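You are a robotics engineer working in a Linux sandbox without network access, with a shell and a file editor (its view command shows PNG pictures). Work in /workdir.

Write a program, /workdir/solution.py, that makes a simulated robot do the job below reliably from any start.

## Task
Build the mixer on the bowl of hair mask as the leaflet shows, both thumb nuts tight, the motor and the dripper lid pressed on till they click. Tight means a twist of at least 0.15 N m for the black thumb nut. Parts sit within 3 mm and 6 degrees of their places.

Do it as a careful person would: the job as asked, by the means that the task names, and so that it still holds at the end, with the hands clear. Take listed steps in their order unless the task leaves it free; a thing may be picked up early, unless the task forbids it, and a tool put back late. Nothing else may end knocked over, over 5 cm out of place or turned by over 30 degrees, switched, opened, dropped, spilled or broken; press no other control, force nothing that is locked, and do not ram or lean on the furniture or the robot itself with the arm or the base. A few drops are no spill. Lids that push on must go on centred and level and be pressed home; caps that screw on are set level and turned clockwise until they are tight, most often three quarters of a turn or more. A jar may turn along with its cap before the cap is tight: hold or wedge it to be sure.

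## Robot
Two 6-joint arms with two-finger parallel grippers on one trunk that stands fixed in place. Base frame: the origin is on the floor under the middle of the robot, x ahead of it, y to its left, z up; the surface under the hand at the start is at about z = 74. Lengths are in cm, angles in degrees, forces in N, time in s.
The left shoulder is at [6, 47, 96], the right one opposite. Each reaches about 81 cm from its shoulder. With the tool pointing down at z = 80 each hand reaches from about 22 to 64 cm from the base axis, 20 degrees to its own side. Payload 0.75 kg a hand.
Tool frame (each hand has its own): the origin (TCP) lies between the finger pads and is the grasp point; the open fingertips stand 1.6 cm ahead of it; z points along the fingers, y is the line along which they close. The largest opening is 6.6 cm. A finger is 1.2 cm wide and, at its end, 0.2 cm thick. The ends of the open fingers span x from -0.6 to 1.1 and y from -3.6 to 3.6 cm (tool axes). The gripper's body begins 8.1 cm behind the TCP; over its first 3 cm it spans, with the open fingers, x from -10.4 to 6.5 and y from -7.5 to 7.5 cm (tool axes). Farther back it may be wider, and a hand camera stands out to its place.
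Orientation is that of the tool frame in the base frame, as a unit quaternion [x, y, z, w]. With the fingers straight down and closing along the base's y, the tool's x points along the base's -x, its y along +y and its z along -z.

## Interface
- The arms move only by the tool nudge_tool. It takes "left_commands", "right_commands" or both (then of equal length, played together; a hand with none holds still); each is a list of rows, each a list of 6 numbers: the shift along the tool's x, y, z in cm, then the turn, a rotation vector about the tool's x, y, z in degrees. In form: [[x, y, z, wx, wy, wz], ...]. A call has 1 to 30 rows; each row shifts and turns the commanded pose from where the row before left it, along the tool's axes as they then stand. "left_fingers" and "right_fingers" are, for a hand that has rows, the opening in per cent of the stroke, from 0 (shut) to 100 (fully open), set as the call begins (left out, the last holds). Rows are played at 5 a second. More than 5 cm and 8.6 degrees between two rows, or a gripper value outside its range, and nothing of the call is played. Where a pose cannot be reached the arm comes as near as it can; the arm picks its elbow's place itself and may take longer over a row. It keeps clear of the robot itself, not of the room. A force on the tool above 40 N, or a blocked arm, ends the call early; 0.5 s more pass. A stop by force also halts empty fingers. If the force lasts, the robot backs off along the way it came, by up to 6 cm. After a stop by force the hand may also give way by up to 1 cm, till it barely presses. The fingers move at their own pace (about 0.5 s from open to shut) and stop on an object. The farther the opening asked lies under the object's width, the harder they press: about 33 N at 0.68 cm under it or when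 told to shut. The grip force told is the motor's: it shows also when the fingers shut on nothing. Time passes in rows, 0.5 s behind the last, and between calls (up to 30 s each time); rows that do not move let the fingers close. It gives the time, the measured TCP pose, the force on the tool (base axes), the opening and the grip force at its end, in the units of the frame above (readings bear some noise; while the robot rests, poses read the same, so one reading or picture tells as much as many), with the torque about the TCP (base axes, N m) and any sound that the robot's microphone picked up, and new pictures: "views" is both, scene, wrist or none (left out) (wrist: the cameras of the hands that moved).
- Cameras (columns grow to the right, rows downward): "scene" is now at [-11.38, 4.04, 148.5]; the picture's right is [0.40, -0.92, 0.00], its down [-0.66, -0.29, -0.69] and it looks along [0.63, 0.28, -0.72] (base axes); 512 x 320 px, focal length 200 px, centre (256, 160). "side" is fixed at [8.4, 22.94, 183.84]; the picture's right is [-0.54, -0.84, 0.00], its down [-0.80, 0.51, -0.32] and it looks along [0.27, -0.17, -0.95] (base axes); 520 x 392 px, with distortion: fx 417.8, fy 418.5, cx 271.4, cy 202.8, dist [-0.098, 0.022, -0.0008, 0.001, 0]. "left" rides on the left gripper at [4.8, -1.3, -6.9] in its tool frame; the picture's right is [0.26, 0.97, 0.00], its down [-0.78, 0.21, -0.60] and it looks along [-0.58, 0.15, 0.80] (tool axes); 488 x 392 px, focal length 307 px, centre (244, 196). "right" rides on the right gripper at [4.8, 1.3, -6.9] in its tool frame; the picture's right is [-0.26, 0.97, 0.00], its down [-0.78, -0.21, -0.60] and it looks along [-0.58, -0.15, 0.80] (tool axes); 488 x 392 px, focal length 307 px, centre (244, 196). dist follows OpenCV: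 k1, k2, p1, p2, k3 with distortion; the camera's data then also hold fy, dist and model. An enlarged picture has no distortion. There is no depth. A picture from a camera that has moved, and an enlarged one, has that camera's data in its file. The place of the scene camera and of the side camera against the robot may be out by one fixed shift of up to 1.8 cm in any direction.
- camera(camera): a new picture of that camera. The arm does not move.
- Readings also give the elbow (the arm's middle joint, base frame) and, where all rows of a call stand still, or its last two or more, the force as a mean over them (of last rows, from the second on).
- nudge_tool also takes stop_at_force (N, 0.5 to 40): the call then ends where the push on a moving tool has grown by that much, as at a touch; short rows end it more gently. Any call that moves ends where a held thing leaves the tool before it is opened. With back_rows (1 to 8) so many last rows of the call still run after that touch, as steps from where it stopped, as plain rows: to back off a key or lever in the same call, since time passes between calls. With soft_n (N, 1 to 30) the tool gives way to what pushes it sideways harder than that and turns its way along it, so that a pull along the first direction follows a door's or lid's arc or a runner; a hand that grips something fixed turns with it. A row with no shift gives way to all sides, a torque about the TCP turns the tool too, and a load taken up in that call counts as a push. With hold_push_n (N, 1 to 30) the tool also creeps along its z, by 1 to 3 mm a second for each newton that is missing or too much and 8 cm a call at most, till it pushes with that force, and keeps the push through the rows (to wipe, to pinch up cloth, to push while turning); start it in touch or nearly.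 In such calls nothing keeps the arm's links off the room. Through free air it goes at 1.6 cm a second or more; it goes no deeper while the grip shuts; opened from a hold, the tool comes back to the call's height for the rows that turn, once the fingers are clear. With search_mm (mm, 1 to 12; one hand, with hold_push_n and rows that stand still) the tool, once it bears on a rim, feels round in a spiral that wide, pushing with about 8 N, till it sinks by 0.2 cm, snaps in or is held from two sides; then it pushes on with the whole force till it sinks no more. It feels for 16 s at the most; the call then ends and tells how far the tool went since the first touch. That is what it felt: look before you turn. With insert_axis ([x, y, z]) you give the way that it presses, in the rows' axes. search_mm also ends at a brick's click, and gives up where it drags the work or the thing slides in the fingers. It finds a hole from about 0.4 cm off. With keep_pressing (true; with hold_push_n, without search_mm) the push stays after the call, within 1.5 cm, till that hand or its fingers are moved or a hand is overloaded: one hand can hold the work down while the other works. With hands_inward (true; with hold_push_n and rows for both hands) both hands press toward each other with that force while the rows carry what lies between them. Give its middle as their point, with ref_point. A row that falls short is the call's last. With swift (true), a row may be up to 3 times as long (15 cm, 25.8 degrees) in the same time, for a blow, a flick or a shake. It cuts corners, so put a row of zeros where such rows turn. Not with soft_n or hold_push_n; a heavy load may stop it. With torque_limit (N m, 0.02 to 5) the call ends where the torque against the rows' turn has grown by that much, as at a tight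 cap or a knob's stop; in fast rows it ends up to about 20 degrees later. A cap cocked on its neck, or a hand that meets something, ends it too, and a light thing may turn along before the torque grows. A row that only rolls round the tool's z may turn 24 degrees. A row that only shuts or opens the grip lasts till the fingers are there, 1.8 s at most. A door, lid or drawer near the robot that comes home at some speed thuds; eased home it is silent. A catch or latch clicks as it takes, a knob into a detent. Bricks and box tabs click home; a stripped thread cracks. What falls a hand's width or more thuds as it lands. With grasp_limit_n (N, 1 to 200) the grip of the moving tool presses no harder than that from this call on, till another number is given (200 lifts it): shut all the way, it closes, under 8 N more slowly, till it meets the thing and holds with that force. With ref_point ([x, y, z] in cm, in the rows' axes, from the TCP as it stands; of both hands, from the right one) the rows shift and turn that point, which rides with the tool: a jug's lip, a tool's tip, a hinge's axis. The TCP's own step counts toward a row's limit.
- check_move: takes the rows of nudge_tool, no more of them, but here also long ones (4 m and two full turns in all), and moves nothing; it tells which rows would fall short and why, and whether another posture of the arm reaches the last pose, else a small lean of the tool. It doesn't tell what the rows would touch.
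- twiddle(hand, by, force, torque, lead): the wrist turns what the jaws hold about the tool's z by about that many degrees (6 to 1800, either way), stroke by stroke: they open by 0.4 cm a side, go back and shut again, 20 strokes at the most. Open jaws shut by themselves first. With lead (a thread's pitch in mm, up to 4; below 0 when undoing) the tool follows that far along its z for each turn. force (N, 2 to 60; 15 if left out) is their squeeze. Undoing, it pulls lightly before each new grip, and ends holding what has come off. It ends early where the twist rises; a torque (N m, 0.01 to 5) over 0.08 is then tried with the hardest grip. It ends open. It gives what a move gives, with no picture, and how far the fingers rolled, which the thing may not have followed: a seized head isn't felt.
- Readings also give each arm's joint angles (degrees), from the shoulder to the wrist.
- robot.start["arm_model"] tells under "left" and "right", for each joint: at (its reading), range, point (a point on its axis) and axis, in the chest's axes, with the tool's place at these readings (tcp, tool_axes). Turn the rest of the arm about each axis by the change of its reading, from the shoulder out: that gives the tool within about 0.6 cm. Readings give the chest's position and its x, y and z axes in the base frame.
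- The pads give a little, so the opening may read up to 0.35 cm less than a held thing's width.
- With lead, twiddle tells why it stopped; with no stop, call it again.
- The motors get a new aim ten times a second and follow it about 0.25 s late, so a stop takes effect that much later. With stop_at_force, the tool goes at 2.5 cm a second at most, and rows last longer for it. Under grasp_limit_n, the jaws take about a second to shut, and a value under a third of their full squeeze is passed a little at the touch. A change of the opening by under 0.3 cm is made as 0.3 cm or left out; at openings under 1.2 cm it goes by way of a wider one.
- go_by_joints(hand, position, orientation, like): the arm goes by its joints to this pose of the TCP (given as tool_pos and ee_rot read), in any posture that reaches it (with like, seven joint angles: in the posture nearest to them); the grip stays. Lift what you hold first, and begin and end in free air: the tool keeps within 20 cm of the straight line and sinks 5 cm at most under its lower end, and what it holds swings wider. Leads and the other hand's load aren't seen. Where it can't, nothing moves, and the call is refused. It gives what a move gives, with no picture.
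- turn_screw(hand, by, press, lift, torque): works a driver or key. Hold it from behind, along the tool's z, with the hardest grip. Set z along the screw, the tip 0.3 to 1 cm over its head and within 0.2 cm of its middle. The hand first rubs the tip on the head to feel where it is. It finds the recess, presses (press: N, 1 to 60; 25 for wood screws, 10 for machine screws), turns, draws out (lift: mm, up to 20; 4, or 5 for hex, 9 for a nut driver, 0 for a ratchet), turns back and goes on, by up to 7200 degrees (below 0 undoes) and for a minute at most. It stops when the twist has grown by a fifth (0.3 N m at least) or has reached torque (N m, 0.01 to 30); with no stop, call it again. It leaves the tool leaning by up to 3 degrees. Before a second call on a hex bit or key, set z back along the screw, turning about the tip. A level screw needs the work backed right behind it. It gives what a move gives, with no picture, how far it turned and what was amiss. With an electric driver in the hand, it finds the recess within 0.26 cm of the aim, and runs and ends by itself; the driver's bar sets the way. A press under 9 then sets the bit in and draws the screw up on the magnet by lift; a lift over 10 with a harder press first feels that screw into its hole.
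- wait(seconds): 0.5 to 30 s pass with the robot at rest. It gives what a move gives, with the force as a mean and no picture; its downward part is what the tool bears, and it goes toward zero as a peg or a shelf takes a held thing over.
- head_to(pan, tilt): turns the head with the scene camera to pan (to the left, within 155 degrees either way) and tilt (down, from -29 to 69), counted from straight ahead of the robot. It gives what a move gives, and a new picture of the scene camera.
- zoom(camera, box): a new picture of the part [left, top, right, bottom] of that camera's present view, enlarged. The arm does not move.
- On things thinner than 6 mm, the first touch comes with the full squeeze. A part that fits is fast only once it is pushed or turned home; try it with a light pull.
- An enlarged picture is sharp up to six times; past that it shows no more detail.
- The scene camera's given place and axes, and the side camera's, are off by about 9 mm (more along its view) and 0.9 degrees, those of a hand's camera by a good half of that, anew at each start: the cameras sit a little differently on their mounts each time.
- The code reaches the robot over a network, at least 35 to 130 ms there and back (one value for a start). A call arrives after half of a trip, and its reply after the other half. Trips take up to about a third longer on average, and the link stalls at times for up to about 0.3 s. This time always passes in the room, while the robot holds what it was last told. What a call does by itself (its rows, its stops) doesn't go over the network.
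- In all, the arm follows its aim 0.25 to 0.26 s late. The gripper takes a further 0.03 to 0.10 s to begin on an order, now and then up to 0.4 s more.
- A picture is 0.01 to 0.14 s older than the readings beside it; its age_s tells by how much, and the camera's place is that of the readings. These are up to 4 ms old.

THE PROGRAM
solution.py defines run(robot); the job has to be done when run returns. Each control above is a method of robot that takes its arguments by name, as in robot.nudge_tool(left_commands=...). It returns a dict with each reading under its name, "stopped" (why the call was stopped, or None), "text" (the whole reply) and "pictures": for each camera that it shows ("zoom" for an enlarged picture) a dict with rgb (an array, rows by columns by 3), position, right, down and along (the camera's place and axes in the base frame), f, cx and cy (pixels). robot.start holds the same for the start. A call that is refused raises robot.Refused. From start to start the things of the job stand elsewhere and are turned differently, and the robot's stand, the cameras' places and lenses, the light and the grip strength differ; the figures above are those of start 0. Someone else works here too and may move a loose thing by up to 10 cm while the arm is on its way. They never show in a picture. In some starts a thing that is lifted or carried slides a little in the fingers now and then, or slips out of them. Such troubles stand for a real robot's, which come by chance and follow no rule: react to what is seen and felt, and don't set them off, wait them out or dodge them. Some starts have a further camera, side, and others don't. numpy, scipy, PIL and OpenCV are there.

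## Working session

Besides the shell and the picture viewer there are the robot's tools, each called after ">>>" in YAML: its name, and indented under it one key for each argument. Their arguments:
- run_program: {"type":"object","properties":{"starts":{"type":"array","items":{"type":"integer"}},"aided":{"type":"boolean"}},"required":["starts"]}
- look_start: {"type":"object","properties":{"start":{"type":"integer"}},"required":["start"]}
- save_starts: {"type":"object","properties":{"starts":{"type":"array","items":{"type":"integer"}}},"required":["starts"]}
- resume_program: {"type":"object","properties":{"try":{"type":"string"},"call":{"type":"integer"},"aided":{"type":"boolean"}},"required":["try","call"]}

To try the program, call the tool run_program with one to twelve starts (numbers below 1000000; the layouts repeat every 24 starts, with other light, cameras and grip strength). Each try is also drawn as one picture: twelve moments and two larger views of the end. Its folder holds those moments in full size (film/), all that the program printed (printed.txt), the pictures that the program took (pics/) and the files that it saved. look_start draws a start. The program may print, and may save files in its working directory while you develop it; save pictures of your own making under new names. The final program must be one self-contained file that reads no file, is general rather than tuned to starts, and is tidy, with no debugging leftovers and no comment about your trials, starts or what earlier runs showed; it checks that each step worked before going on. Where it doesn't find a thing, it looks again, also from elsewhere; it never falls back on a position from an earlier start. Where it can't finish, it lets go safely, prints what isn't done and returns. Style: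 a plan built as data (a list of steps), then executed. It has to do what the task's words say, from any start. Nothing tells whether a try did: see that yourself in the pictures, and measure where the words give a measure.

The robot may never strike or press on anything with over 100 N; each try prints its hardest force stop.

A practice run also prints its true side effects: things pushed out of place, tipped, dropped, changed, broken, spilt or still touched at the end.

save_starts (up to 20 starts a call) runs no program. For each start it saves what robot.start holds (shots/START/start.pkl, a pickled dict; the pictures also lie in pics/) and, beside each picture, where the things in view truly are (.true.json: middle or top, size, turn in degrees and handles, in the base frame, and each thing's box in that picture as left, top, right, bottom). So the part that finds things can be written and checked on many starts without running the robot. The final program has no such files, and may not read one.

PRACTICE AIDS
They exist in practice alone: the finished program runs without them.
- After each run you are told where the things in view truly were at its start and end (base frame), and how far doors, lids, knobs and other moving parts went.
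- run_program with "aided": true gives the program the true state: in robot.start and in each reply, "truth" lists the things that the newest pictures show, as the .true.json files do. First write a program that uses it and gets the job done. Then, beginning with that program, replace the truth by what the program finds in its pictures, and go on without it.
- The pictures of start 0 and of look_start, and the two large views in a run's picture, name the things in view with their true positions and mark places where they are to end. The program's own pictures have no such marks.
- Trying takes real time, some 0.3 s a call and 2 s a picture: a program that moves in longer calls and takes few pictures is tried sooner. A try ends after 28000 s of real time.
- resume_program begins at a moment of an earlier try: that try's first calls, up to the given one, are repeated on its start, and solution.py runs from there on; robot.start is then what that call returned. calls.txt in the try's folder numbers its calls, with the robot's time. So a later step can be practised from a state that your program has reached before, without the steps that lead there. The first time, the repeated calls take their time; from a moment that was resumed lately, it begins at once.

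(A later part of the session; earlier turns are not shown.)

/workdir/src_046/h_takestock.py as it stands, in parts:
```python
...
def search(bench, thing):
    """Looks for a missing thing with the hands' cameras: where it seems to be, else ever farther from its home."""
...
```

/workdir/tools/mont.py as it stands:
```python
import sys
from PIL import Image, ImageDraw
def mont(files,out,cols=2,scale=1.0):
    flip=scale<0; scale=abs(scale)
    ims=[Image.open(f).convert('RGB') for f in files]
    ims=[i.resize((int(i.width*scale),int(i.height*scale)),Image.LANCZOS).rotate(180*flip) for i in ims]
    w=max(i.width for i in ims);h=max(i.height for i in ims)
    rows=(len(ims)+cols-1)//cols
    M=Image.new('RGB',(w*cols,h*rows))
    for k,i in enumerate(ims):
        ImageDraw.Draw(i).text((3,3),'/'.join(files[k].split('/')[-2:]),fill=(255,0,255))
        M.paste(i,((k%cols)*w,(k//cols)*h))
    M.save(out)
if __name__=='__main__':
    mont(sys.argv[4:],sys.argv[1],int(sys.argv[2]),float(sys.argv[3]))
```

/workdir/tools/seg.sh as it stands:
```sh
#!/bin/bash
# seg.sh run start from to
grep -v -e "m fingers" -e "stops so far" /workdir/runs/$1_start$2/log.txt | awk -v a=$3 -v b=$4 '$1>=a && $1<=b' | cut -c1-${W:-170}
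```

```bash
cd /workdir && W=170 tools/seg.sh 046 76 691 760 | grep -v -e "spot " | head -48
```

```text
 691   m FAIL l thumb nut score 0.09 seen 284 step [-1.26  0.15  0.33  0.09 -0.2  -9.74] chi 9 true [-1.78  3.02  0.12] tilt 0.3/0
 691   m FAIL l thumb nut score 0.11 seen 265 step [ 1.3  -1.19 -0.91  0.1  -0.05 10.4 ] chi 18 true [-1.78  3.02  0.12] tilt 0.3/0
 691   m FAIL l thumb nut score 0.11 seen 265 step [ 1.3  -1.19 -0.91  0.1  -0.05 10.4 ] chi 18 true [-1.78  3.02  0.12] tilt 0.3/0
 691   m FAIL l thumb nut score 0.11 seen 265 step [ 1.3  -1.19 -0.91  0.1  -0.05 10.4 ] chi 18 true [-1.78  3.02  0.12] tilt 0.3/0
 691   m FAIL l lid score 0.08 seen 104 step [-0.1  -0.37  0.08 -0.03  0.17 -5.24] chi 6 true [4.14 3.96 0.1 ] tilt 0.3/0
 691   m FAIL l cover score 0.07 seen 257 step [-0.13 -0.58  0.18  0.22  0.1   3.71] chi 8 true [3.73 5.81 0.04] tilt 0.4/0
 691   m FAIL l thumb nut score 0.05 seen 178 step [-0.39 -0.44  0.23  0.06 -0.05  0.82] chi 1 true [9.93 5.77 0.08] tilt 0.2/0
 691 MISHAP thumb nut 2 tight: the thumb nut is not where it was thought to be
 691  travel left [-20. -15. 100.   0.  85.  81.] short -0.5
 705   m FAIL h cover score 0.14 seen 359 step [ -4.54  -8.29  -0.94   0.39   0.74 -26.25] chi 12 true [3.73 5.81 0.04] tilt 0.4/0
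 705 FOLLOW BOWL False [49.89 14.79 78.44] 75
 705 STEP thumb nut 2
 705  travel left [33. 30. 60. 11. 83. 88.] short -0.5
 707   m FAIL l lid score 0.03 seen 210 step [ 0.01  0.35 -0.1   0.1   0.02 -8.21] chi 8 true [4.14 3.96 0.1 ] tilt 0.3/0
 707   m FAIL l lid score 0.03 seen 212 step [-0.05  0.48 -0.2   0.05 -0.02 -7.25] chi 5 true [4.14 3.96 0.1 ] tilt 0.3/0
 707   m FAIL l lid score 0.03 seen 213 step [-0.06  0.53 -0.13 -0.03  0.05 -7.4 ] chi 1 true [4.14 3.96 0.1 ] tilt 0.3/0
 707   m FAIL l lid score 0.09 seen 164 step [-4.04  1.77  0.22 -1.62 -3.5   6.22] chi 10 true [4.14 3.96 0.1 ] tilt 0.3/0
 707   m FAIL l cover score 0.03 seen 261 step [ 0.17 -0.06  0.05 -0.04  0.03  0.26] chi 1 true [3.73 5.81 0.04] tilt 0.4/0
 707   m FAIL l blue gear score 0.06 seen 91 step [-0.08 -0.1   0.06  0.01 -0.    1.26] chi 0 true [4.43 8.21 0.11] tilt 0.2/0
 707   m FAIL l thumb nut score 0.01 seen 135 step [-0.1  -0.1   0.25  0.01 -0.02  0.44] chi 0 true [9.93 5.77 0.08] tilt 0.2/0
 707  travel left [ 13.  26.  81.  46.  70. 112.] short -0.5
 709   m FAIL l lid score 0.03 seen 200 step [-0.45  0.04 -0.02  0.03  0.04  3.37] chi 7 true [4.14 3.96 0.1 ] tilt 0.3/0
 709   m FAIL l lid score 0.03 seen 198 step [-0.47  0.22  0.06  0.08 -0.02  3.4 ] chi 3 true [4.14 3.96 0.1 ] tilt 0.3/0
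 709   m FAIL l lid score 0.02 seen 199 step [ 0.47  0.04  0.2  -0.72 -0.38 -0.98] chi 2 true [4.14 3.96 0.1 ] tilt 0.3/0
 709   m FAIL l lid score 0.08 seen 147 step [-5.57 -1.22  0.18  2.6  -0.39  9.22] chi 10 true [4.14 3.96 0.1 ] tilt 0.3/0
 709   m FAIL l cover score 0.09 seen 345 step [-0.05 -0.85 -0.04 -0.01 -0.15 11.95] chi 16 true [3.73 5.81 0.04] tilt 0.4/0
 709   m FAIL l blue gear score 0.13 seen 111 step [-0.09  0.03  0.77 -0.12  0.15  5.25] chi 9 true [4.43 8.21 0.11] tilt 0.2/0
 709   m FAIL l thumb nut score 0.08 seen 165 step [-0.27 -0.39 -0.91  0.18 -0.01 -0.01] chi 8 true [9.93 5.77 0.08] tilt 0.2/0
 709  travel left [ 39.   5. 106.   3.  40.  62.] short -0.5
 711   m FAIL l lid score 0.02 seen 153 step [ 0.27  0.07  0.02  0.04  0.02 -2.42] chi 3 true [4.14 3.96 0.1 ] tilt 0.3/0
 711   m FAIL l lid score 0.01 seen 154 step [ 0.26  0.08  0.03 -0.04 -0.05 -2.37] chi 1 true [4.14 3.96 0.1 ] tilt 0.3/0
 711   m FAIL l lid score 0.02 seen 171 step [ 0.21  0.08  0.18 -0.5  -0.32 -3.41] chi 1 true [4.14 3.96 0.1 ] tilt 0.3/0
 711   m FAIL l lid score 0.24 seen 95 step [ -3.77  -4.06  -1.08   1.03   7.02 -41.25] chi 43 true [4.14 3.96 0.1 ] tilt 0.3/0
 711   m FAIL l cover score 0.02 seen 350 step [-0.08  0.07  0.1  -0.06  0.04  2.84] chi 2 true [3.73 5.81 0.04] tilt 0.4/0
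 711   m FAIL l blue gear score 0.04 seen 93 step [ 0.04 -0.11 -0.08 -0.03  0.02  1.06] chi 0 true [4.43 8.21 0.11] tilt 0.2/0
 711   m FAIL l thumb nut score 0.00 seen 151 step [ 0.13 -0.05  0.13 -0.01  0.   -1.94] chi 0 true [9.93 5.77 0.08] tilt 0.2/0
 711 MISHAP thumb nut 2: the lid is not where it was thought to be
 711  travel left [-20. -15. 100.   0.  85.  62.] short -0.5
 725   m FAIL h cover score 0.05 seen 330 step [-0.43 -1.05 -0.17 -0.03 -0.2  -2.59] chi 0 true [3.73 5.81 0.04] tilt 0.4/0
 725 FOLLOW BOWL False [49.89 14.79 78.44] 75
 725 STEP thumb nut 2
 725  travel left [33. 25. 68. 11. 79. 57.] short -0.5
 727   m FAIL l lid score 0.03 seen 206 step [ 0.05 -0.38  0.09 -0.12 -0.09 -7.52] chi 8 true [4.14 3.96 0.1 ] tilt 0.3/0
 727   m FAIL l lid score 0.02 seen 178 step [-0.48 -0.32 -0.21  0.2   0.2   4.31] chi 5 true [4.14 3.96 0.1 ] tilt 0.3/0
 727   m FAIL l lid score 0.02 seen 212 step [-0.39  0.21  0.35  0.36  0.21 -3.72] chi 3 true [4.14 3.96 0.1 ] tilt 0.3/0
 727   m FAIL l lid score 0.02 seen 231 step [-0.36  0.31  0.6  -0.67  0.63 -5.81] chi 3 true [4.14 3.96 0.1 ] tilt 0.3/0
 727   m FAIL l cover score 0.04 seen 317 step [ 0.16  0.1  -0.17 -0.01  0.27 -2.19] chi 2 true [3.73 5.81 0.04] tilt 0.4/0
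 727   m FAIL l blue gear score 0.05 seen 90 step [ 0.35  0.17 -0.1  -0.03  0.05 -3.28] chi 2 true [4.43 8.21 0.11] tilt 0.2/0
```

```bash
cd /workdir && grep -n "STEP drip pin" runs/046_start49/log.txt | head -3; W=190 tools/seg.sh 046 49 850 1080 | awk '/STEP drip pin/{f=1} f' | grep -v -e "spot " -e travel | head -90
```

```text
1609: 840 STEP drip pin
1639: 858 STEP drip pin
1683: 904 STEP drip pin
 858 STEP drip pin
 861   m l dripper lid score 0.75 seen 304 step [-0.02  0.    0.02  0.03  0.   -0.02] chi 0 true [0.24 0.2  0.03] tilt 0.5/0
 861   m l lid score 0.38 seen 41 step [-0.01 -0.01  0.06 -0.    0.03  0.02] chi 0 true [0.22 0.24 0.02] tilt 0.3/0
 861   m l cover score 0.82 seen 41 step [-0.02 -0.   -0.09  0.01 -0.03 -0.09] chi 1 true [ 0.25  0.19 -0.03] tilt 0.1/0
 861   m l dripper score 0.38 seen 24 step [-0.01  0.01 -0.   -0.06  0.03 -0.03] chi 0 true [0.28 0.2  0.02] tilt 0.3/0
 867   m r drip pin score 0.79 seen 66 step [-0.06  0.01  0.17  0.03 -0.84  0.02] chi 0 true [ 0.37  0.2  -0.18] tilt 0.8/0
 867   m r drip pin score 0.71 seen 70 step [-0.09  0.13 -0.02  0.22  0.64 -1.55] chi 11 true [0.3  0.23 0.  ] tilt 0.4/0
 867   m FAIL r drip pin score 0.22 seen 70 step [ -0.17   0.73   0.33  -1.2   -0.49 -12.53] chi 16 true [ 0.3  -1.93 -2.22] tilt 106.3/0
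 867   m FAIL r drip pin score 0.03 seen 140 step [ 0.09  0.14 -0.21 -4.61  8.15  2.65] chi 3 true [ 0.3  -1.93 -2.22] tilt 106.3/0
 867   m FAIL r drip pin score 0.15 seen 101 step [-0.01  0.23 -0.35 -5.18 -0.14 -0.02] chi 1 true [ 0.79 -0.77 -3.33] tilt 84.7/0
 867   m FAIL r drip pin score 0.23 seen 69 step [-0.8   0.83  1.46 -9.22 -8.82  6.82] chi 29 true [ 0.79 -0.77 -3.33] tilt 84.7/0
 867   m r drip pin score 0.79 seen 66 step [-0.06  0.01  0.17  0.03 -0.84  0.02] chi 0 true [ 0.37  0.2  -0.18] tilt 0.8/0
 867   m r drip pin score 0.71 seen 70 step [-0.09  0.13 -0.02  0.22  0.64 -1.55] chi 11 true [0.3  0.23 0.  ] tilt 0.4/0
 867 IDENT drip pin [ 55.3  -14.67  78.7 ] tilt 0 true [0.3  0.23 0.  ] 0
 867 PICK right drip pin pitch 75 w 1.5 at [ 55.3  -14.67  78.7 ]
 870   m r drip pin score 0.47 seen 68 step [  0.03   0.5    0.09   0.37  -0.08 -11.06] chi 37 true [0.26 0.37 0.1 ] tilt 0.6/0
 870   m r drip pin score 0.49 seen 68 step [ 0.03  0.59  0.11  0.84  0.1  -4.68] chi 13 true [0.33 0.79 0.11] tilt 0.9/0
 872   settle [-0.    0.   -0.06 -0.01 -0.07 -0.04]
 874   fingers right 0 -> 1.35 33.1
 876   m r drip pin score 0.51 seen 108 step [ 0.21  0.4   0.23  8.22 -1.62 -0.2 ] chi 13 true [0.4  1.1  0.28] tilt 9.0/1
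 877 FIT right drip pin pitch 67
 881   settle [-0.12 -0.09 -0.1  -0.16 -0.1   0.26]
 882   m r drip pin score 0.50 seen 108 step [ 0.04  0.04  0.04 -0.26 -0.77  1.49] chi 3 true [0.97 0.91 0.28] tilt 1.5/9
 887   settle [-0.16 -0.02 -0.18 -0.23  0.24  0.37]
 888   sink to 5.27 at 5.67 aside [0. 0.] off [-0.05  0.13 -0.    0.36 -0.22  0.15] F [-3.5, -13.2, 5.9] gap 1.35
 891   settle [-0.05  0.11  0.01  0.12  0.03 -0.  ]
 892   sink to 5.22 at 5.25 aside [0.08 0.08] off [ 0.02  0.01  0.    0.11 -0.07 -0.24] F [1.3, 6.2, 4.0] gap 1.32
 893   sink to 4.77 at 4.66 aside [0.08 0.08] off [ 0.    0.05  0.   -0.13  0.1  -0.2 ] F [-1.1, -1.0, 4.0] gap 1.33
 894   sink to 4.21 at 4.67 aside [0.08 0.08] off [-0.    0.16  0.    0.21 -0.29  0.14] F [5.8, 17.9, -3.7] gap 1.33
 895   sink to 3.90 at 4.38 aside [0.08 0.08] off [-0.    0.14  0.    0.27 -0.35  0.28] F [-3.5, -14.4, 6.1] gap 1.33
 898   settle [-0.11 -0.04  0.02 -0.13  0.11  0.2 ]
 899   sink to 3.93 at 4.21 aside [-0.08  0.08] off [-0.01  0.02 -0.    0.24  0.18 -0.02] F [-0.3, 0.7, 5.1] gap 1.33
 900   m FAIL r drip pin score 0.15 seen 105 step [-0.14 -0.13  0.01 -1.19  1.37 -0.04] chi 4 true [ 1.7   1.65 -0.27] tilt 0.5/31
 900   m r drip pin score 0.47 seen 106 step [ -0.99  -1.08   0.02 -14.02  11.49   1.37] chi 22 true [ 0.71  0.58 -0.43] tilt 17.8/31
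 902 MISHAP drip pin: the drip pin has missed its place
 903   fingers right 0 -> 1.33 33.1
 904 STEP drip pin
 905 FIT right drip pin pitch 85
 909   settle [-0.12  0.03  0.26  0.02 -0.15  0.24]
 910   m r drip pin score 0.43 seen 106 step [-0.01 -0.09  0.16 -0.11  0.12  0.42] chi 8 true [0.45 0.9  0.02] tilt 0.7/14
 910   m r drip pin score 0.52 seen 110 step [ -0.19  -0.64   0.32 -13.7    4.46   0.27] chi 15 true [0.27 0.32 0.08] tilt 14.2/14
 911 MISHAP drip pin: the drip pin is not over its place
 912   fingers right 0 -> 1.33 33.0
 912 PUT DOWN right
 914   moved red drip pin [34.2, -0.5, 78.5] 63.0 -> [34.2, -0.7, 75.5] 65.0
 915   moved red drip pin [34.2, -0.7, 75.5] 65.0 -> [34.2, -0.8, 75.5] 90.0
 915   fingers right 2.5 -> 2.53 0.1
 930   m h cover score 0.71 seen 261 step [-0.06  0.05  0.07  0.09 -0.23 -0.04] chi 0 true [ 0.29  0.3  -0.03] tilt 0.0/0
 930 FOLLOW BOWL False [38.93 21.21 78.42] 66
 930 STEP drip pin
 932   m FAIL l dripper lid score 0.04 seen 306 step [ 0.15  0.28 -0.04  0.09 -0.02  1.37] chi 5 true [ 1.54  1.71 -0.07] tilt 0.5/19
 932   m FAIL l dripper lid score 0.12 seen 292 step [-1.15 -0.78 -0.55  0.47 -0.73 -3.51] chi 22 true [ 1.54  1.71 -0.07] tilt 0.5/19
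 932   m FAIL l dripper lid score 0.34 seen 282 step [ -1.42  -1.44   0.07  -3.66  -5.71 -13.58] chi 48 true [ 1.54  1.71 -0.07] tilt 0.5/19
 932   m FAIL l dripper lid score 0.36 seen 281 step [-1.38 -1.44  0.05 -3.36 -8.57 -8.88] chi 36 true [ 1.54  1.71 -0.07] tilt 0.5/19
 932   m l lid score 0.41 seen 41 step [-0.01  0.01  0.07  0.02  0.02 -0.  ] chi 0 true [0.2  0.25 0.02] tilt 0.2/0
 932   m l cover score 0.86 seen 41 step [-0.   -0.   -0.07  0.03  0.01 -0.05] chi 1 true [ 0.25  0.2  -0.03] tilt 0.0/0
 934   m FAIL l dripper lid score 0.11 seen 311 step [ 0.15  0.1  -0.29 -0.37  0.18  0.77] chi 10 true [ 1.53  1.7  -0.07] tilt 0.5/19
 934   m FAIL l dripper lid score 0.11 seen 310 step [ 0.25  0.22 -0.01 -0.5  -0.01  0.85] chi 1 true [ 1.53  1.7  -0.07] tilt 0.5/19
 934   m FAIL l dripper lid score 0.24 seen 315 step [-1.27 -1.41 -0.29  0.74 -1.63 -5.14] chi 6 true [ 1.53  1.7  -0.07] tilt 0.5/19
 934   m FAIL l dripper lid score 0.24 seen 314 step [-1.26 -1.43 -0.29  0.07 -2.66 -7.2 ] chi 4 true [ 1.53  1.7  -0.07] tilt 0.5/19
 934   m l lid score 0.43 seen 46 step [-0.01 -0.02  0.01 -0.09  0.12 -0.01] chi 1 true [0.19 0.22 0.02] tilt 0.3/0
 934   m l cover score 0.39 seen 82 step [-0.01  0.   -0.01  0.23 -0.51  0.08] chi 4 true [ 0.22  0.18 -0.03] tilt 0.2/0
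 936   m FAIL l dripper lid score 0.04 seen 317 step [-0.08  0.01  0.14 -0.07 -0.07  0.09] chi 1 true [ 1.5   1.69 -0.06] tilt 0.6/19
 936   m FAIL l dripper lid score 0.04 seen 317 step [-0.08  0.02  0.12  0.02  0.04  0.01] chi 0 true [ 1.5   1.69 -0.06] tilt 0.6/19
 936   m FAIL l dripper lid score 0.04 seen 319 step [-0.08  0.03  0.11 -0.15  0.24 -0.51] chi 0 true [ 1.5   1.69 -0.06] tilt 0.6/19
 936   m FAIL l dripper lid score 0.57 seen 290 step [-1.29 -1.46  0.06 12.92 -8.96 -5.5 ] chi 93 true [ 1.5   1.69 -0.06] tilt 0.6/19
 936   m l lid score 0.40 seen 27 step [ 0.03 -0.02  0.04 -0.02 -0.04  0.  ] chi 0 true [0.2  0.23 0.02] tilt 0.0/0
 936   m l cover score 0.46 seen 66 step [-0.01 -0.02 -0.05 -0.12  0.01 -0.07] chi 3 true [ 0.24  0.16 -0.04] tilt 0.3/0
 936   m l thumb nut score 0.67 seen 152 step [ 0.    0.06 -0.06  0.08 -0.1   0.01] chi 0 true [0.19 0.2  0.06] tilt 0.3/0
 936 MISHAP drip pin: the dripper lid is not where it was thought to be
 950   m h cover score 0.70 seen 260 step [-0.04  0.09  0.08  0.04  0.07  0.05] chi 0 true [ 0.24  0.28 -0.05] tilt 0.3/0
 950 FOLLOW BOWL False [38.93 21.21 78.42] 66
 950 STEP dripper
 952   m FAIL l lid score 0.19 seen 126 step [ 0.   -0.02  0.04  0.2  -0.15 -0.23] chi 1 true [0.2  0.21 0.01] tilt 0.1/0
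 952   m FAIL l lid score 0.20 seen 126 step [-0.01 -0.03  0.04  0.43 -0.3  -0.26] chi 1 true [0.2  0.21 0.01] tilt 0.1/0
 952   m FAIL l lid score 0.20 seen 125 step [-0.03 -0.04  0.05  0.58 -0.49 -0.28] chi 1 true [0.2  0.21 0.01] tilt 0.1/0
 952   m FAIL l lid score 0.19 seen 141 step [ 0.1  -0.01  0.01  1.18  1.49 10.98] chi 2 true [0.2  0.21 0.01] tilt 0.1/0
 952   m l cover score 0.47 seen 213 step [ 0.01  0.02 -0.02 -0.14 -0.11  0.08] chi 1 true [ 0.25  0.18 -0.05] tilt 0.4/0
 952   m l motor score 0.76 seen 77 step [ 0.01 -0.03 -0.01 -0.05  0.21 -0.1 ] chi 1 true [0.16 0.16 0.02] tilt 0.4/0
 952   m l thumb nut score 0.56 seen 212 step [-0.03 -0.02  0.01 -0.06 -0.08 -0.14] chi 2 true [0.24 0.22 0.03] tilt 0.3/0
 952   m l thumb nut score 0.60 seen 131 step [ 0.01 -0.02  0.07  0.06 -0.08  0.05] chi 2 true [0.2  0.21 0.07] tilt 0.3/0
 954   m l lid score 0.28 seen 141 step [-0.03 -0.01  0.03 -0.04 -0.18  1.7 ] chi 11 true [0.19 0.22 0.02] tilt 0.2/0
 954   m l lid score 0.30 seen 140 step [-0.03 -0.01  0.02  0.05 -0.22  2.36] chi 2 true [0.18 0.21 0.03] tilt 0.3/0
 954   m FAIL l lid score 0.29 seen 140 step [-0.03 -0.01  0.02  0.11 -0.21  2.6 ] chi 0 true [0.21 0.22 0.02] tilt 0.1/0
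 954   m FAIL l lid score 0.31 seen 144 step [-0.04 -0.01  0.    0.18 -0.27 -7.79] chi 0 true [0.21 0.22 0.02] tilt 0.1/0
 954   m l cover score 0.65 seen 195 step [ 0.04  0.08 -0.05 -0.02  0.15 -1.44] chi 19 true [ 0.24  0.18 -0.04] tilt 0.4/0
 954   m l motor score 0.86 seen 65 step [-0.02 -0.06  0.06  0.21  0.07  0.06] chi 1 true [0.13 0.15 0.03] tilt 0.4/0
 954   m l thumb nut score 0.54 seen 228 step [-0.07 -0.   -0.   -0.07 -0.1  -0.23] chi 6 true [0.24 0.22 0.01] tilt 0.4/0
 954   m l thumb nut score 0.57 seen 72 step [-0.04 -0.08  0.07  0.21 -0.15 -0.02] chi 2 true [0.16 0.23 0.07] tilt 0.5/0
 954 SEARCH dripper
```

```bash
cd /workdir && W=190 tools/seg.sh 046 49 840 858 | grep -v -e "spot " | tail -22; ls runs/046_start49/m | awk -F_ '$1>=849 && $1<=912' | tr '\n' ' '; cd runs/046_start49/m; python3 /workdir/tools/mont.py /workdir/v/a.png 4 1.0 $(ls | awk -F_ '$1>=849 && $1<=912' | grep pin | tail -8)
```

```text
 848   m r drip pin score 0.63 seen 62 step [-0.01  0.02  0.11 -0.04 -0.05  0.  ] chi 0 true [ 0.24  0.14 -0.22] tilt 0.1/0
 848   m r drip pin score 0.71 seen 75 step [-0.14  0.24 -0.04  0.32  0.21  5.76] chi 11 true [0.21 0.2  0.04] tilt 0.2/0
 848   m FAIL r drip pin score 0.19 seen 61 step [ -0.24  -0.14   1.57 -18.28 -19.18  -6.75] chi 10 true [-0.8   1.04 -2.95] tilt 93.4/0
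 848   m FAIL r drip pin score 0.03 seen 86 step [ 0.05 -0.06 -0.41  0.13  1.4   0.3 ] chi 1 true [ 1.05  0.56 -3.23] tilt 87.7/0
 848   m FAIL r drip pin score 0.21 seen 85 step [  1.22  -0.61   1.02  -8.28 -16.16  -0.15] chi 38 true [-1.73  1.42 -0.85] tilt 33.2/0
 848   m FAIL r drip pin score 0.72 seen 75 step [  1.8   -1.     0.57 -16.97 -27.57   2.59] chi 99 true [-1.73  1.42 -0.85] tilt 33.2/0
 848   m r drip pin score 0.55 seen 48 step [  0.5    1.     0.16   1.48 -14.32  10.07] chi 23 true [ 0.46 -0.55 -0.39] tilt 10.5/0
 848   m FAIL r drip pin score 0.23 seen 93 step [ 0.05 -0.02  0.39 -2.55  0.97  7.61] chi 9 true [ 0.46 -0.55 -0.39] tilt 10.5/0
 848   m r drip pin score 0.63 seen 62 step [-0.01  0.02  0.11 -0.04 -0.05  0.  ] chi 0 true [ 0.24  0.14 -0.22] tilt 0.1/0
 848   m r drip pin score 0.71 seen 75 step [-0.14  0.24 -0.04  0.32  0.21  5.76] chi 11 true [0.21 0.2  0.04] tilt 0.2/0
 848 IDENT drip pin [ 55.11 -15.    78.74] tilt 0 true [0.21 0.2  0.04] 0
 848 PICK right drip pin pitch -75 w 1.5 at [ 55.11 -15.    78.74]
 848  travel right [10. 58. 70. 77. 78. 54.] short -0.2
 850   m r drip pin score 0.73 seen 76 step [-0.07  0.18 -0.14  0.36 -0.08  7.16] chi 7 true [0.22 0.29 0.04] tilt 0.5/0
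 853   settle [-0.01 -0.03 -0.04 -0.11  0.13  0.14]
 855   moved red drip pin [54.9, -15.3, 78.7] -95.0 -> [55.1, -14.9, 78.7] -77.0
 855   fingers right 0 -> 0.0 26.1
 856   moved red drip pin [55.1, -14.9, 78.7] -77.0 -> [55.0, -14.9, 78.7] -88.0
 856   fingers right 2.5 -> 2.5 0.1
 857 MISHAP drip pin: the fingers did not get the drip pin
 858 STEP drip pin
 858  travel right [ -5. -15. 100.   0.  85.  57.] short -0.4
0850_drippin.jpg 0861_cover.jpg 0861_dripper.jpg 0861_dripperlid.jpg 0861_lid.jpg 0867_drippin.jpg 0870_drippin.jpg 0876_drippin.jpg 0882_drippin.jpg 0900_drippin.jpg 0901_dripperlid.jpg 0910_drippin.jpg 
```

View /workdir/v/a.png

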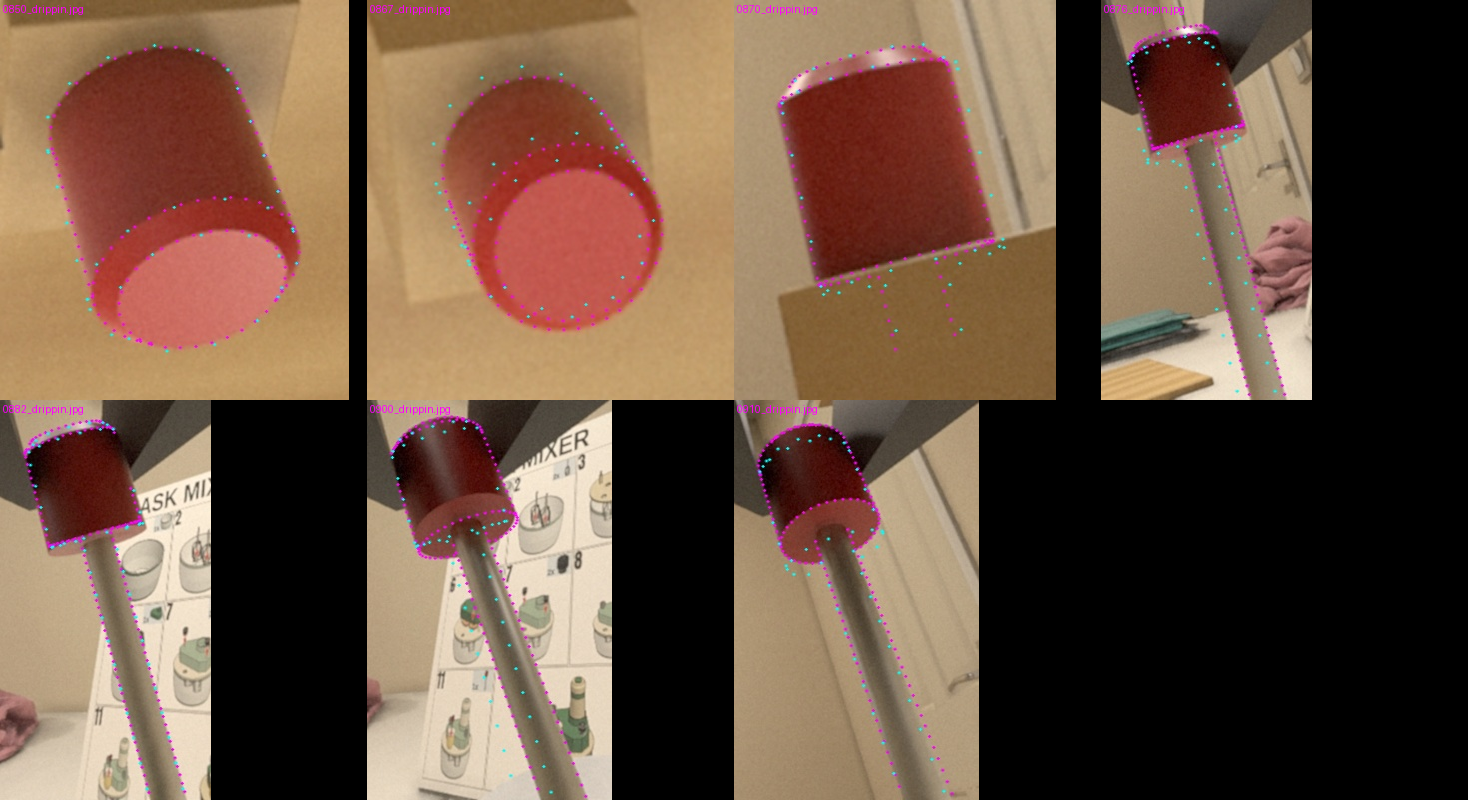

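```bash
cd /workdir && cat > /tmp/post.py <<'EOF'
import re,glob,numpy as np
np.set_printoptions(precision=2,suppress=True,linewidth=200)
rows=[]
for f in sorted(glob.glob('/workdir/runs/04[26]_start*/log.txt')):
    L=open(f).read().split('\n'); 
    for i,l in enumerate(L):
        if ' PICK ' in l:
            side=l.split()[2]; q=None
            for m in L[i+1:i+12]:
                t=re.search(r'travel %s \[(.*?)\]'%side,m)
                if t: q=np.array(t.group(1).split(),float)
                t=re.search(r'  m [lr] (.*) score (\S+) seen (\d+) step \[(.*?)\] chi (\d+)',m)
                if t and q is not None: last=(t.group(1),float(t.group(2)),np.array(t.group(4).split(),float),int(t.group(5))); rows.append((f.split('/')[-2],int(l.split()[0]),side,q,*last)); break
q3=np.array([r[3][3] for r in rows]); q4=np.array([r[3][4] for r in rows]); st=np.array([r[6] for r in rows]); chi=np.array([r[7] for r in rows])
side=np.abs(np.sin(np.radians(q3))*np.sin(np.radians(q4)))
for lo,hi in ((0,.15),(.15,.4),(.4,.7),(.7,1.01)):
    k=(side>=lo)&(side<hi); print(lo,hi,k.sum(),'rms step',np.sqrt((st[k,:3]**2).mean(0)),'chi med/90',np.median(chi[k]),np.percentile(chi[k],90))
for r,s in zip(rows,side):
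    if s>0.7: print(r[0],r[1],r[2],r[3],r[4],r[5],r[6][:3],r[7])
EOF
python3 /tmp/post.py | head -60
```

```text
0 0.15 296 rms step [0.05 0.05 0.08] chi med/90 3.0 9.0
0.15 0.4 89 rms step [0.04 0.06 0.07] chi med/90 2.0 10.400000000000006
0.4 0.7 39 rms step [0.07 0.07 0.07] chi med/90 3.0 10.0
0.7 1.01 15 rms step [0.07 0.2  0.09] chi med/90 5.0 30.599999999999998
042_start41 1009 right [  11.   51.   71.   63.   73. -113.] drip pin 0.7 [-0.    0.15 -0.01] 4
042_start42 992 right [   7.   59.   68.   77.   83. -126.] drip pin 0.69 [-0.02  0.21 -0.  ] 6
042_start49 940 right [  13.   59.   56.   57.   82. -112.] drip pin 0.69 [0.03 0.1  0.15] 27
042_start51 1148 right [  -0.   58.   55.   57.   83. -111.] drip pin 0.8 [ 0.02  0.18 -0.07] 4
042_start53 875 right [  12.   57.   72.   84.   74. -126.] drip pin 0.62 [-0.02  0.27 -0.01] 11
042_start58 840 right [ 49.  56.  61. -66.  70. -70.] drip pin 0.81 [-0.04  0.04 -0.08] 5
046_start49 848 right [10. 58. 70. 77. 78. 54.] drip pin 0.73 [-0.07  0.18 -0.14] 7
046_start49 867 right [  11.   53.   81.   83.   71. -131.] drip pin 0.47 [0.03 0.5  0.09] 37
046_start65 957 right [ 9. 56. 76. 79. 78. 54.] drip pin 0.85 [-0.05  0.07 -0.1 ] 5
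046_start72 269 right [ 5. 56. 62. 51. 72. 72.] orange gear 0.73 [-0.07  0.03  0.04] 3
046_start72 1020 right [ 52.  55.  75. -79.  75. 133.] drip pin 0.67 [ 0.22 -0.24 -0.03] 14
046_start74 285 right [ 54.  43.  91. -52.  64. -56.] orange gear 0.74 [-0.04  0.02  0.  ] 1
046_start74 729 right [   4.   56.   54.   46.   83. -113.] dripper 0.49 [-0.02  0.19 -0.17] 33
046_start79 891 right [ 7. 60. 67. 77. 83. 55.] drip pin 0.7 [-0.03  0.06 -0.06] 2
046_start79 910 right [ 14.  43. 107. 121.  59.  27.] drip pin 0.75 [ 0.03  0.07 -0.12] 2
```

```bash
cd /workdir && grep -n -e "red drip pin" -e "HOOK" -e "PUT DOWN" -e "MISHAP" -e "PICK" -e PASS -e "SLIDE" runs/046_start56/log.txt | awk '$2>=440' | cut -c1-170 | cut -d: -f2- | head -60
```

```text
 444 PICK right drip pin pitch -45 w 1.5 at [ 60.36 -12.45  78.69]
 453 SLIDE [ -0. -15.   0.]
 465   moved red drip pin [69.2, -10.3, 78.8] -128.0 -> [69.0, -10.4, 78.0] -128.0
 466   moved red drip pin [69.0, -10.4, 78.0] -128.0 -> [68.9, -21.2, 78.0] -128.0
 468 PUT DOWN right
 471   moved red drip pin [40.9, -0.5, 78.9] -53.0 -> [27.1, 1.1, 71.2] -67.0
 472   moved red drip pin [27.1, 1.1, 71.2] -67.0 -> [15.5, 16.4, 5.3] 2.0
 477 PICK right thumb nut pitch -150 w 2.18 at [ 68.48 -25.58  75.03]
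 486 PASS right [0, 0, 0, 0, 0, 0, 0, 0]
 503 PASS left [-165, -165, 180, 180, 180, 180, -165, 165]
 519 PASS right [15, 15, -15, -15, 30, 30, -30, -30]
 549 PICK right thumb nut pitch 0 w 2.18 at [36.16  2.33 75.9 ]
 570 PICK right thumb nut pitch 0 w 2.18 at [36.07  2.49 75.9 ]
 593 PICK right thumb nut pitch 0 w 2.18 at [36.03  2.43 75.85]
 611 MISHAP thumb nut 1: the thumb nut does not get to its place
 620 PICK right thumb nut pitch 180 w 2.18 at [ 37.71 -25.22  75.07]
 622 MISHAP thumb nut 1: the thumb nut is not where it was thought to be
 644 PICK left thumb nut pitch 0 w 2.18 at [36.02  2.4  75.85]
 757 PICK right thumb nut pitch 180 w 2.18 at [ 31.6  -26.96  75.07]
 766 PASS right [0, 0, 0, 0, 0, 0, 30, 30]
 849 MISHAP thumb nut 2 tight: the thumb nut does not get tight
 895 MISHAP thumb nut 1 still tight: the thumb nut is not where it was thought to be
 960 PICK right motor pitch -120 w 4.4 at [ 47.3  -10.71  77.06]
 970 PASS right [0, 0, 15, 15, -15, -15, 30, 30]
1015 PICK left dripper pitch -60 w 3.8 at [57.99 -7.29 77.95]
1056 PICK right dripper lid pitch 15 w 4.0 at [ 57.69 -18.31  75.61]
1077 PICK left dripper lid pitch 0 w 4.0 at [39.16  4.22 75.58]
1110 MISHAP drip pin: the drip pin is not where it was thought to be
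1133 MISHAP drip pin: the drip pin is not where it was thought to be
1156 MISHAP drip pin: the drip pin is not where it was thought to be
1180 MISHAP drip pin: the drip pin is not where it was thought to be
1215 MISHAP drip pin: the drip pin is not where it was thought to be
1239 MISHAP drip pin: the drip pin is not where it was thought to be
1270 MISHAP drip pin: the drip pin is not where it was thought to be
1299 MISHAP drip pin: the drip pin is not where it was thought to be
1313 MISHAP Not done: drip pin, lid still square
```

```bash
cd /workdir && W=190 tools/seg.sh 046 56 444 475 | grep -v -e "spot " ; W=150 tools/seg.sh 046 56 477 650 | grep -e PICK -e STAGE -e PASS -e "m . thumb" -e FIT -e MISHAP | cut -c1-130 | head -50
```

```text
 444   m r drip pin score 0.79 seen 48 step [-0.01 -0.01  0.09  3.84 -4.36  0.4 ] chi 5 true [-0.05  0.17 -0.25] tilt 5.8/0
 444   m r drip pin score 0.48 seen 76 step [ 0.13 -0.27 -0.05 -0.8   1.43 -3.98] chi 46 true [-0.14  0.05 -0.01] tilt 4.6/0
 444   m r drip pin score 0.78 seen 48 step [  0.3    0.01   0.2   -6.62 -13.58  -0.34] chi 12 true [-0.11  0.24 -0.31] tilt 6.3/0
 444   m FAIL r drip pin score 0.65 seen 76 step [ 0.12 -0.46  0.01 -4.82  1.28 10.6 ] chi 119 true [-0.11  0.24 -0.31] tilt 6.3/0
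 444   m r drip pin score 0.79 seen 48 step [-0.01 -0.01  0.09  3.84 -4.36  0.4 ] chi 5 true [-0.05  0.17 -0.25] tilt 5.8/0
 444   m r drip pin score 0.48 seen 76 step [ 0.13 -0.27 -0.05 -0.8   1.43 -3.98] chi 46 true [-0.14  0.05 -0.01] tilt 4.6/0
 444 IDENT drip pin [ 60.36 -12.45  78.69] tilt 4 true [-0.14  0.05 -0.01] 0
 444 PICK right drip pin pitch -45 w 1.5 at [ 60.36 -12.45  78.69]
 444  travel right [18. 50. 64. 53. 55. 80.] short -0.1
 446   m FAIL r drip pin score 0.62 seen 70 step [-0.21 -0.06 -0.08 -1.94  3.08 -0.95] chi 197 true [-0.14  0.05 -0.01] tilt 4.6/0
 446   m FAIL r drip pin score 0.69 seen 69 step [-0.21 -0.07 -0.08 -2.32  3.02  4.82] chi 135 true [-0.14  0.05 -0.01] tilt 4.6/0
 446   m r drip pin score 0.71 seen 69 step [-0.23 -0.07 -0.1  -2.74  3.06 12.91] chi 41 true [-0.38 -0.01 -0.08] tilt 0.8/0
 448   settle [-0.03  0.05  0.09 -0.01 -0.05 -0.01]
 450   fingers right 0 -> 1.34 33.2
 452   m r drip pin score 0.67 seen 55 step [-0.04  0.02  0.04 -0.37  0.84 -0.05] chi 0 true [-0.35 -0.09 -0.02] tilt 0.8/1
 452  travel right [ 27.  59.  44.  23.  34. 142.] short -0.2
 453 SLIDE [ -0. -15.   0.]
 453 FIT right hook pitch -46
 456   settle [ 0.   -0.05 -0.06 -0.03  0.13 -0.23]
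 457   m r drip pin score 0.70 seen 54 step [ 0.01 -0.01 -0.   -0.23 -0.09 -0.01] chi 0 true [-0.38 -0.11 -0.07] tilt 0.3/1
 458   m r thumb nut score 0.51 seen 230 step [ 0.02  0.06 -0.29  0.04 -0.02 -0.04] chi 2 true [-0.38 -0.13  0.02] tilt 179.9/180
 462   settle [ 0.02 -0.14 -0.2  -0.15  0.1  -0.2 ]
 463   sink to 1.15 at 0.92 aside [0. 0.] off [-0.21 -0.07 -0.   -0.3   0.37  0.17] F [-4.3, -2.8, 4.4] gap 1.34
 464   sink to 0.47 at 0.65 aside [0. 0.] off [ 0.19  0.08  0.   -0.17 -0.35 -0.03] F [-18.7, -9.0, 3.2] gap 1.34
 465   moved red drip pin [69.2, -10.3, 78.8] -128.0 -> [69.0, -10.4, 78.0] -128.0
 465   sink to 0.02 at -0.22 aside [0. 0.] off [-0.13 -0.06 -0.   -0.07  0.17  0.21] F [-10.2, -4.7, 4.4] gap 1.34
 466   moved red drip pin [69.0, -10.4, 78.0] -128.0 -> [68.9, -21.2, 78.0] -128.0
 468 PUT DOWN right
 468  travel right [39. 48. 65. 47. 67. 75.] short -0.2
 471   moved red drip pin [40.9, -0.5, 78.9] -53.0 -> [27.1, 1.1, 71.2] -67.0
 471   fingers right 2.5 -> 2.53 0.0
 472   moved red drip pin [27.1, 1.1, 71.2] -67.0 -> [15.5, 16.4, 5.3] 2.0
 472    ! nudge_tool  ['heard: thud']
 472  travel right [20. 48. 47.  5. 70. 46.] short -0.1
 475  travel right [  6.  35.  83.  49.  34. 117.] short -0.1
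 477   m r thumb nut score 0.51 seen 206 step [ 0.47 -0.1  -0.97 -0.54  0.22 -0.31] chi 5 true [-0.64 -0.04 -0.32] tilt 0.6/180
 477   m r thumb nut score 0.57 seen 201 step [ 0.26  0.04 -0.59  0.05 -0.3  -4.94] chi 6 true [-0.42 -0.09 -0.72] tilt 0.5/180
 477   m r thumb nut score 0.52 seen 321 step [ 0.06 -0.01 -0.11 -0.72 -0.42 -0.01] chi 0 true [-0.39 -0.09 -0.04] tilt 179.2/180
 477   m r thumb nut score 0.63 seen 309 step [ 0.02  0.11 -0.11  0.28  0.28  0.53] chi 2 true [-0.42 -0.08  0.03] tilt 179.5/180
 477   m r thumb nut score 0.27 seen 254 step [-0.23  0.58  0.27 -2.21 -0.56 21.2 ] chi 7 true [-0.83 -0.05  0.24] tilt 89.3/180
 477   m r thumb nut score 0.52 seen 321 step [ 0.06 -0.01 -0.11 -0.72 -0.42 -0.01] chi 0 true [-0.39 -0.09 -0.04] tilt 179.2/180
 477   m r thumb nut score 0.63 seen 309 step [ 0.02  0.11 -0.11  0.28  0.28  0.53] chi 2 true [-0.42 -0.08  0.03] tilt 179.5/180
 477 PICK right thumb nut pitch -150 w 2.18 at [ 68.48 -25.58  75.03]
 480   m r thumb nut score 0.48 seen 338 step [ 0.05  0.02 -0.07  0.17  0.48  0.61] chi 4 true [-0.43 -0.08  0.02] tilt 179.6/180
 486   m r thumb nut score 0.54 seen 301 step [ 0.07  0.03 -0.06 -0.18  0.08 -0.  ] chi 0 true [-0.47 -0.09 -0.05] tilt 179.2/180
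 486 PASS right [0, 0, 0, 0, 0, 0, 0, 0]
 490   m r thumb nut score 0.39 seen 299 step [-0.01  0.02 -0.    0.04  0.48 -0.27] chi 1 true [-0.25  0.01  0.09] tilt 34.4/35
 490   m r thumb nut score 0.39 seen 299 step [-0.01  0.02 -0.    0.02  0.53 -0.31] chi 0 true [-0.25  0.02  0.09] tilt 34.4/35
 490   m r thumb nut score 0.39 seen 300 step [-0.01  0.02 -0.    0.02  0.52 -0.3 ] chi 0 true [-0.26  0.02  0.09] tilt 34.4/35
 490   m r thumb nut score 0.39 seen 300 step [-0.01  0.02 -0.    0.02  0.52 -0.3 ] chi 0 true [-0.26  0.02  0.09] tilt 34.4/35
 491   m l thumb nut score 0.40 seen 193 step [ 0.05 -0.06  0.02 -0.1   0.08 -0.14] chi 1 true [-0.21 -0.06  0.1 ] tilt 34.4/35
 493   m l thumb nut score 0.41 seen 197 step [-0.04 -0.04 -0.   -0.22 -0.38  0.08] chi 9 true [-0.22 -0.05  0.07] tilt 34.7/35
 502   m l thumb nut score 0.30 seen 217 step [-0.09 -0.03 -0.01 -0.63 -0.61 -0.02] chi 1 true [-0.25  0.01  0.11] tilt 35.5/35
 502   m l thumb nut score 0.30 seen 217 step [-0.09 -0.03 -0.01 -0.67 -0.57  0.04] chi 0 true [-0.26  0.    0.1 ] tilt 35.6/35
 503 PASS left [-165, -165, 180, 180, 180, 180, -165, 165]
 506   m l thumb nut score 0.40 seen 217 step [ 0.01 -0.01 -0.   -0.4   0.01 -0.27] chi 1 true [-0.31  0.1   0.02] tilt 39.1/39
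 506   m l thumb nut score 0.40 seen 217 step [ 0.01 -0.02 -0.   -0.52  0.02 -0.28] chi 0 true [-0.31  0.1   0.02] tilt 39.2/39
 506   m l thumb nut score 0.41 seen 217 step [ 0.01 -0.02 -0.   -0.53  0.02 -0.27] chi 0 true [-0.31  0.1   0.02] tilt 39.2/39
 506   m l thumb nut score 0.41 seen 217 step [ 0.01 -0.02 -0.   -0.53  0.01 -0.27] chi 0 true [-0.31  0.1   0.02] tilt 39.2/39
 507   m r thumb nut score 0.35 seen 255 step [ 0.02 -0.02  0.05  0.16  0.51 -0.11] chi 5 true [-0.3   0.12  0.05] tilt 38.8/39
 509   m r thumb nut score 0.36 seen 257 step [-0.01  0.   -0.08  0.13  0.12  0.08] chi 14 true [-0.28  0.11  0.12] tilt 38.6/39
 518   m r thumb nut score 0.40 seen 331 step [-0.01  0.05  0.02  0.46 -0.11  0.24] chi 0 true [-0.28  0.12  0.06] tilt 38.4/39
 518   m r thumb nut score 0.40 seen 333 step [-0.01  0.05  0.02  0.45 -0.12  0.26] chi 0 true [-0.28  0.13  0.06] tilt 38.4/39
 518   m r thumb nut score 0.40 seen 334 step [-0.01  0.05  0.02  0.44 -0.12  0.26] chi 0 true [-0.28  0.14  0.06] tilt 38.4/39
 518   m r thumb nut score 0.39 seen 334 step [-0.01  0.05  0.02  0.44 -0.13  0.26] chi 0 true [-0.28  0.14  0.06] tilt 38.4/39
 519 PASS right [15, 15, -15, -15, 30, 30, -30, -30]
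 522   m r thumb nut score 0.33 seen 336 step [-0.03  0.01  0.02  0.61  0.21  0.15] chi 1 true [-0.31  0.04  0.1 ] tilt 57.1/58
 522   m r thumb nut score 0.34 seen 335 step [-0.04  0.01  0.02  0.71  0.12  0.16] chi 0 true [-0.33  0.05  0.1 ] tilt 57.0/58
 522   m r thumb nut score 0.33 seen 336 step [-0.04  0.01  0.02  0.68  0.13  0.11] chi 0 true [-0.33  0.05  0.1 ] tilt 57.0/58
 523   m l thumb nut score 0.43 seen 192 step [-0.04 -0.04  0.16 -0.77 -0.08  0.37] chi 18 true [-0.32 -0.03 -0.  ] tilt 57.7/58
 525   m l thumb nut score 0.49 seen 186 step [-0.06 -0.03  0.07 -0.49 -0.32  0.41] chi 20 true [-0.34 -0.03  0.12] tilt 58.1/58
 534   m l thumb nut score 0.44 seen 251 step [ 0.03  0.12 -0.06 -0.22  0.19 -0.3 ] chi 1 true [-0.39  0.03  0.08] tilt 58.4/58
 535 STAGE left [36.   2.5 74.8]
 537   m l thumb nut score 0.46 seen 251 step [-0.01  0.01  0.01  0.04  0.06 -0.  ] chi 0 true [-0.27  0.08  0.11] tilt 0.4/1
 549   m r thumb nut score 0.65 seen 178 step [ 0.02 -0.03 -0.18 -3.84 -4.92 -0.8 ] chi 5 true [-0.19 -0.02 -0.07] tilt 6.2/0
 549   m r thumb nut score 0.56 seen 222 step [-0.07  0.08  0.11  1.99  1.83 -1.19] chi 47 true [-0.24  0.03  0.1 ] tilt 4.0/0
 549   m r thumb nut score 0.28 seen 312 step [-0.09  0.07  0.65 -3.54 -4.9  -0.16] chi 7 true [-0.19 -0.01  0.24] tilt 174.0/0
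 549   m r thumb nut score 0.37 seen 219 step [ -0.23   0.37   0.16 -32.78   2.46  16.31] chi 19 true [-0.36  0.46  0.48] tilt 55.
 549   m r thumb nut score 0.30 seen 265 step [ 0.21 -0.51  0.59 -5.72 -7.86  0.32] chi 14 true [-0.19 -0.01  0.24] tilt 170.3/0
 549   m r thumb nut score 0.27 seen 320 step [ 0.11 -0.16  0.26 -4.68  0.78 12.16] chi 3 true [-0.21 -0.16  0.27] tilt 101.5/0
 549   m r thumb nut score 0.65 seen 178 step [ 0.02 -0.03 -0.18 -3.84 -4.92 -0.8 ] chi 5 true [-0.19 -0.02 -0.07] tilt 6.2/0
 549   m r thumb nut score 0.56 seen 222 step [-0.07  0.08  0.11  1.99  1.83 -1.19] chi 47 true [-0.24  0.03  0.1 ] tilt 4.0/0
 549 PICK right thumb nut pitch 0 w 2.18 at [36.16  2.33 75.9 ]
 551   m r thumb nut score 0.51 seen 209 step [-0.1  -0.02 -0.17  0.45  1.51  0.66] chi 28 true [-0.31 -0.05  0.09] tilt 2.8/0
 559   m r thumb nut score 0.42 seen 211 step [-0.07  0.09 -0.06  1.85  1.88  0.02] chi 1 true [-0.37  0.05  0.06] tilt 0.5/0
```

```bash
cd /workdir && W=150 tools/seg.sh 046 72 400 700 | grep -e PICK -e STAGE -e PASS -e FIT -e MISHAP -e STEP | cut -c1-130 | head -30; cat tools/plan.py
```

```text
 409 FIT left cover pitch 44
 433 STEP thumb nut 1
 441 PICK left thumb nut pitch 0 w 2.18 at [37.13 -1.75 75.83]
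 451 PASS left [180, 180, -165, 180, 180, -165, -150, 165]
 466 PASS right [15, 15, -30, -30, -15, -15, 30, 30]
 481 STAGE left [36.  -0.5 74.8]
 494 PICK right thumb nut pitch 0 w 2.18 at [36.12 -0.63 75.81]
 502 STAGE right [36.  -0.5 74.8]
 513 PICK right thumb nut pitch 0 w 2.18 at [36.08 -0.36 75.79]
 521 STAGE right [36.  -0.5 74.8]
 534 PICK right thumb nut pitch 0 w 2.18 at [36.15 -0.32 75.8 ]
 542 STAGE right [36.  -0.5 74.8]
 554 PICK right thumb nut pitch 0 w 2.18 at [35.99 -0.49 75.79]
 562 STAGE right [36.  -0.5 74.8]
 573 PICK right thumb nut pitch 0 w 2.18 at [35.94 -0.57 75.83]
 581 STAGE right [36.  -0.5 74.8]
 589 MISHAP thumb nut 1: the thumb nut does not get to its place
 589 STEP thumb nut 1
 598 PICK right thumb nut pitch 30 w 2.18 at [ 55.85 -15.42  75.85]
 605 STAGE right [36.  7. 74.]
 617 PICK left thumb nut pitch 0 w 2.18 at [36.06  7.19 75.06]
 628 FIT left thumb nut 1 pitch 0
 647 STEP thumb nut 1 tight
"""Dry run of the planner from a checkpoint."""
import sys; sys.path.insert(0,'/workdir')
from harness import *
def dry(b,thing,step,base):
    ways=Ways(b,thing,step,base); out=[]; arm=None
    for _ in range(8):
        if arm is None:
            g=ways.first_grip(max(thing.kind.lift,0))
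            if g is None: return None,out+['NO GRIP']
            arm,hold,w=g; tool=thing.frame@inverse(hold); arm.joints=arm.solve(tool); out.append('%s%d(e%d)'%(arm.side[0],pitch(hold),arm.joints[2]))
            thing.attach(arm,hold,np.zeros((6,6))); arm.load,arm.width=thing,w
        move,target=ways.next_move(arm)
        if move=='fit':
            d=Descent(b,arm,step,base,target); arm.joints=arm.solve(d.tool(step.entry+2)); out.append('F%s%d(e%d)'%(arm.side[0],pitch(thing.local),arm.joints[2])); return d,out
        arm.joints=np.r_[PARKED[arm.side],0.]; 
        if move=='stage':
            out.append('S'); thing.attach(None,target,np.zeros((6,6))); arm.load=None; arm=None
        else:
            j,hold,w=meeting(b,arm,target); arm.load=None; arm=arm.mate; thing.attach(arm,hold,np.zeros((6,6))); arm.load,arm.width=thing,w; out.append('P%d'%pitch(hold))
    return None,out
if __name__=='__main__':
  for ck in sys.argv[2:]:
    b=restore('/workdir/runs/'+ck+'.pkl'); line=[]
    for a in b.arms: a.joints=np.r_[PARKED[a.side],0.]
    for step in PLAN:
        if step.kind and step.name not in b.done:
            thing=min([t for t in b.all(step.kind) if t not in b.fitted.values()],key=lambda t:length(t.centre-b.bowl.centre)); base=b.fitted[step.base]; seat=step.seats[0]
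            if step.kind.name in sys.argv[1].split(',') or sys.argv[1]=='all':
                try: d,out=dry(b,thing,step,base)
                except Mishap as e: d,out=None,[str(e)]
                line.append(step.name+': '+' '.join(out)); seat=d.seat if d else seat
            for a in b.arms: a.load=None; a.joints=np.r_[PARKED[a.side],0.]
            thing.attach(base,seat,np.zeros((6,6))); thing.seat=seat; b.fitted[step.name]=thing
    print(ck.split('/')[0],' | '.join(line),flush=True)
```

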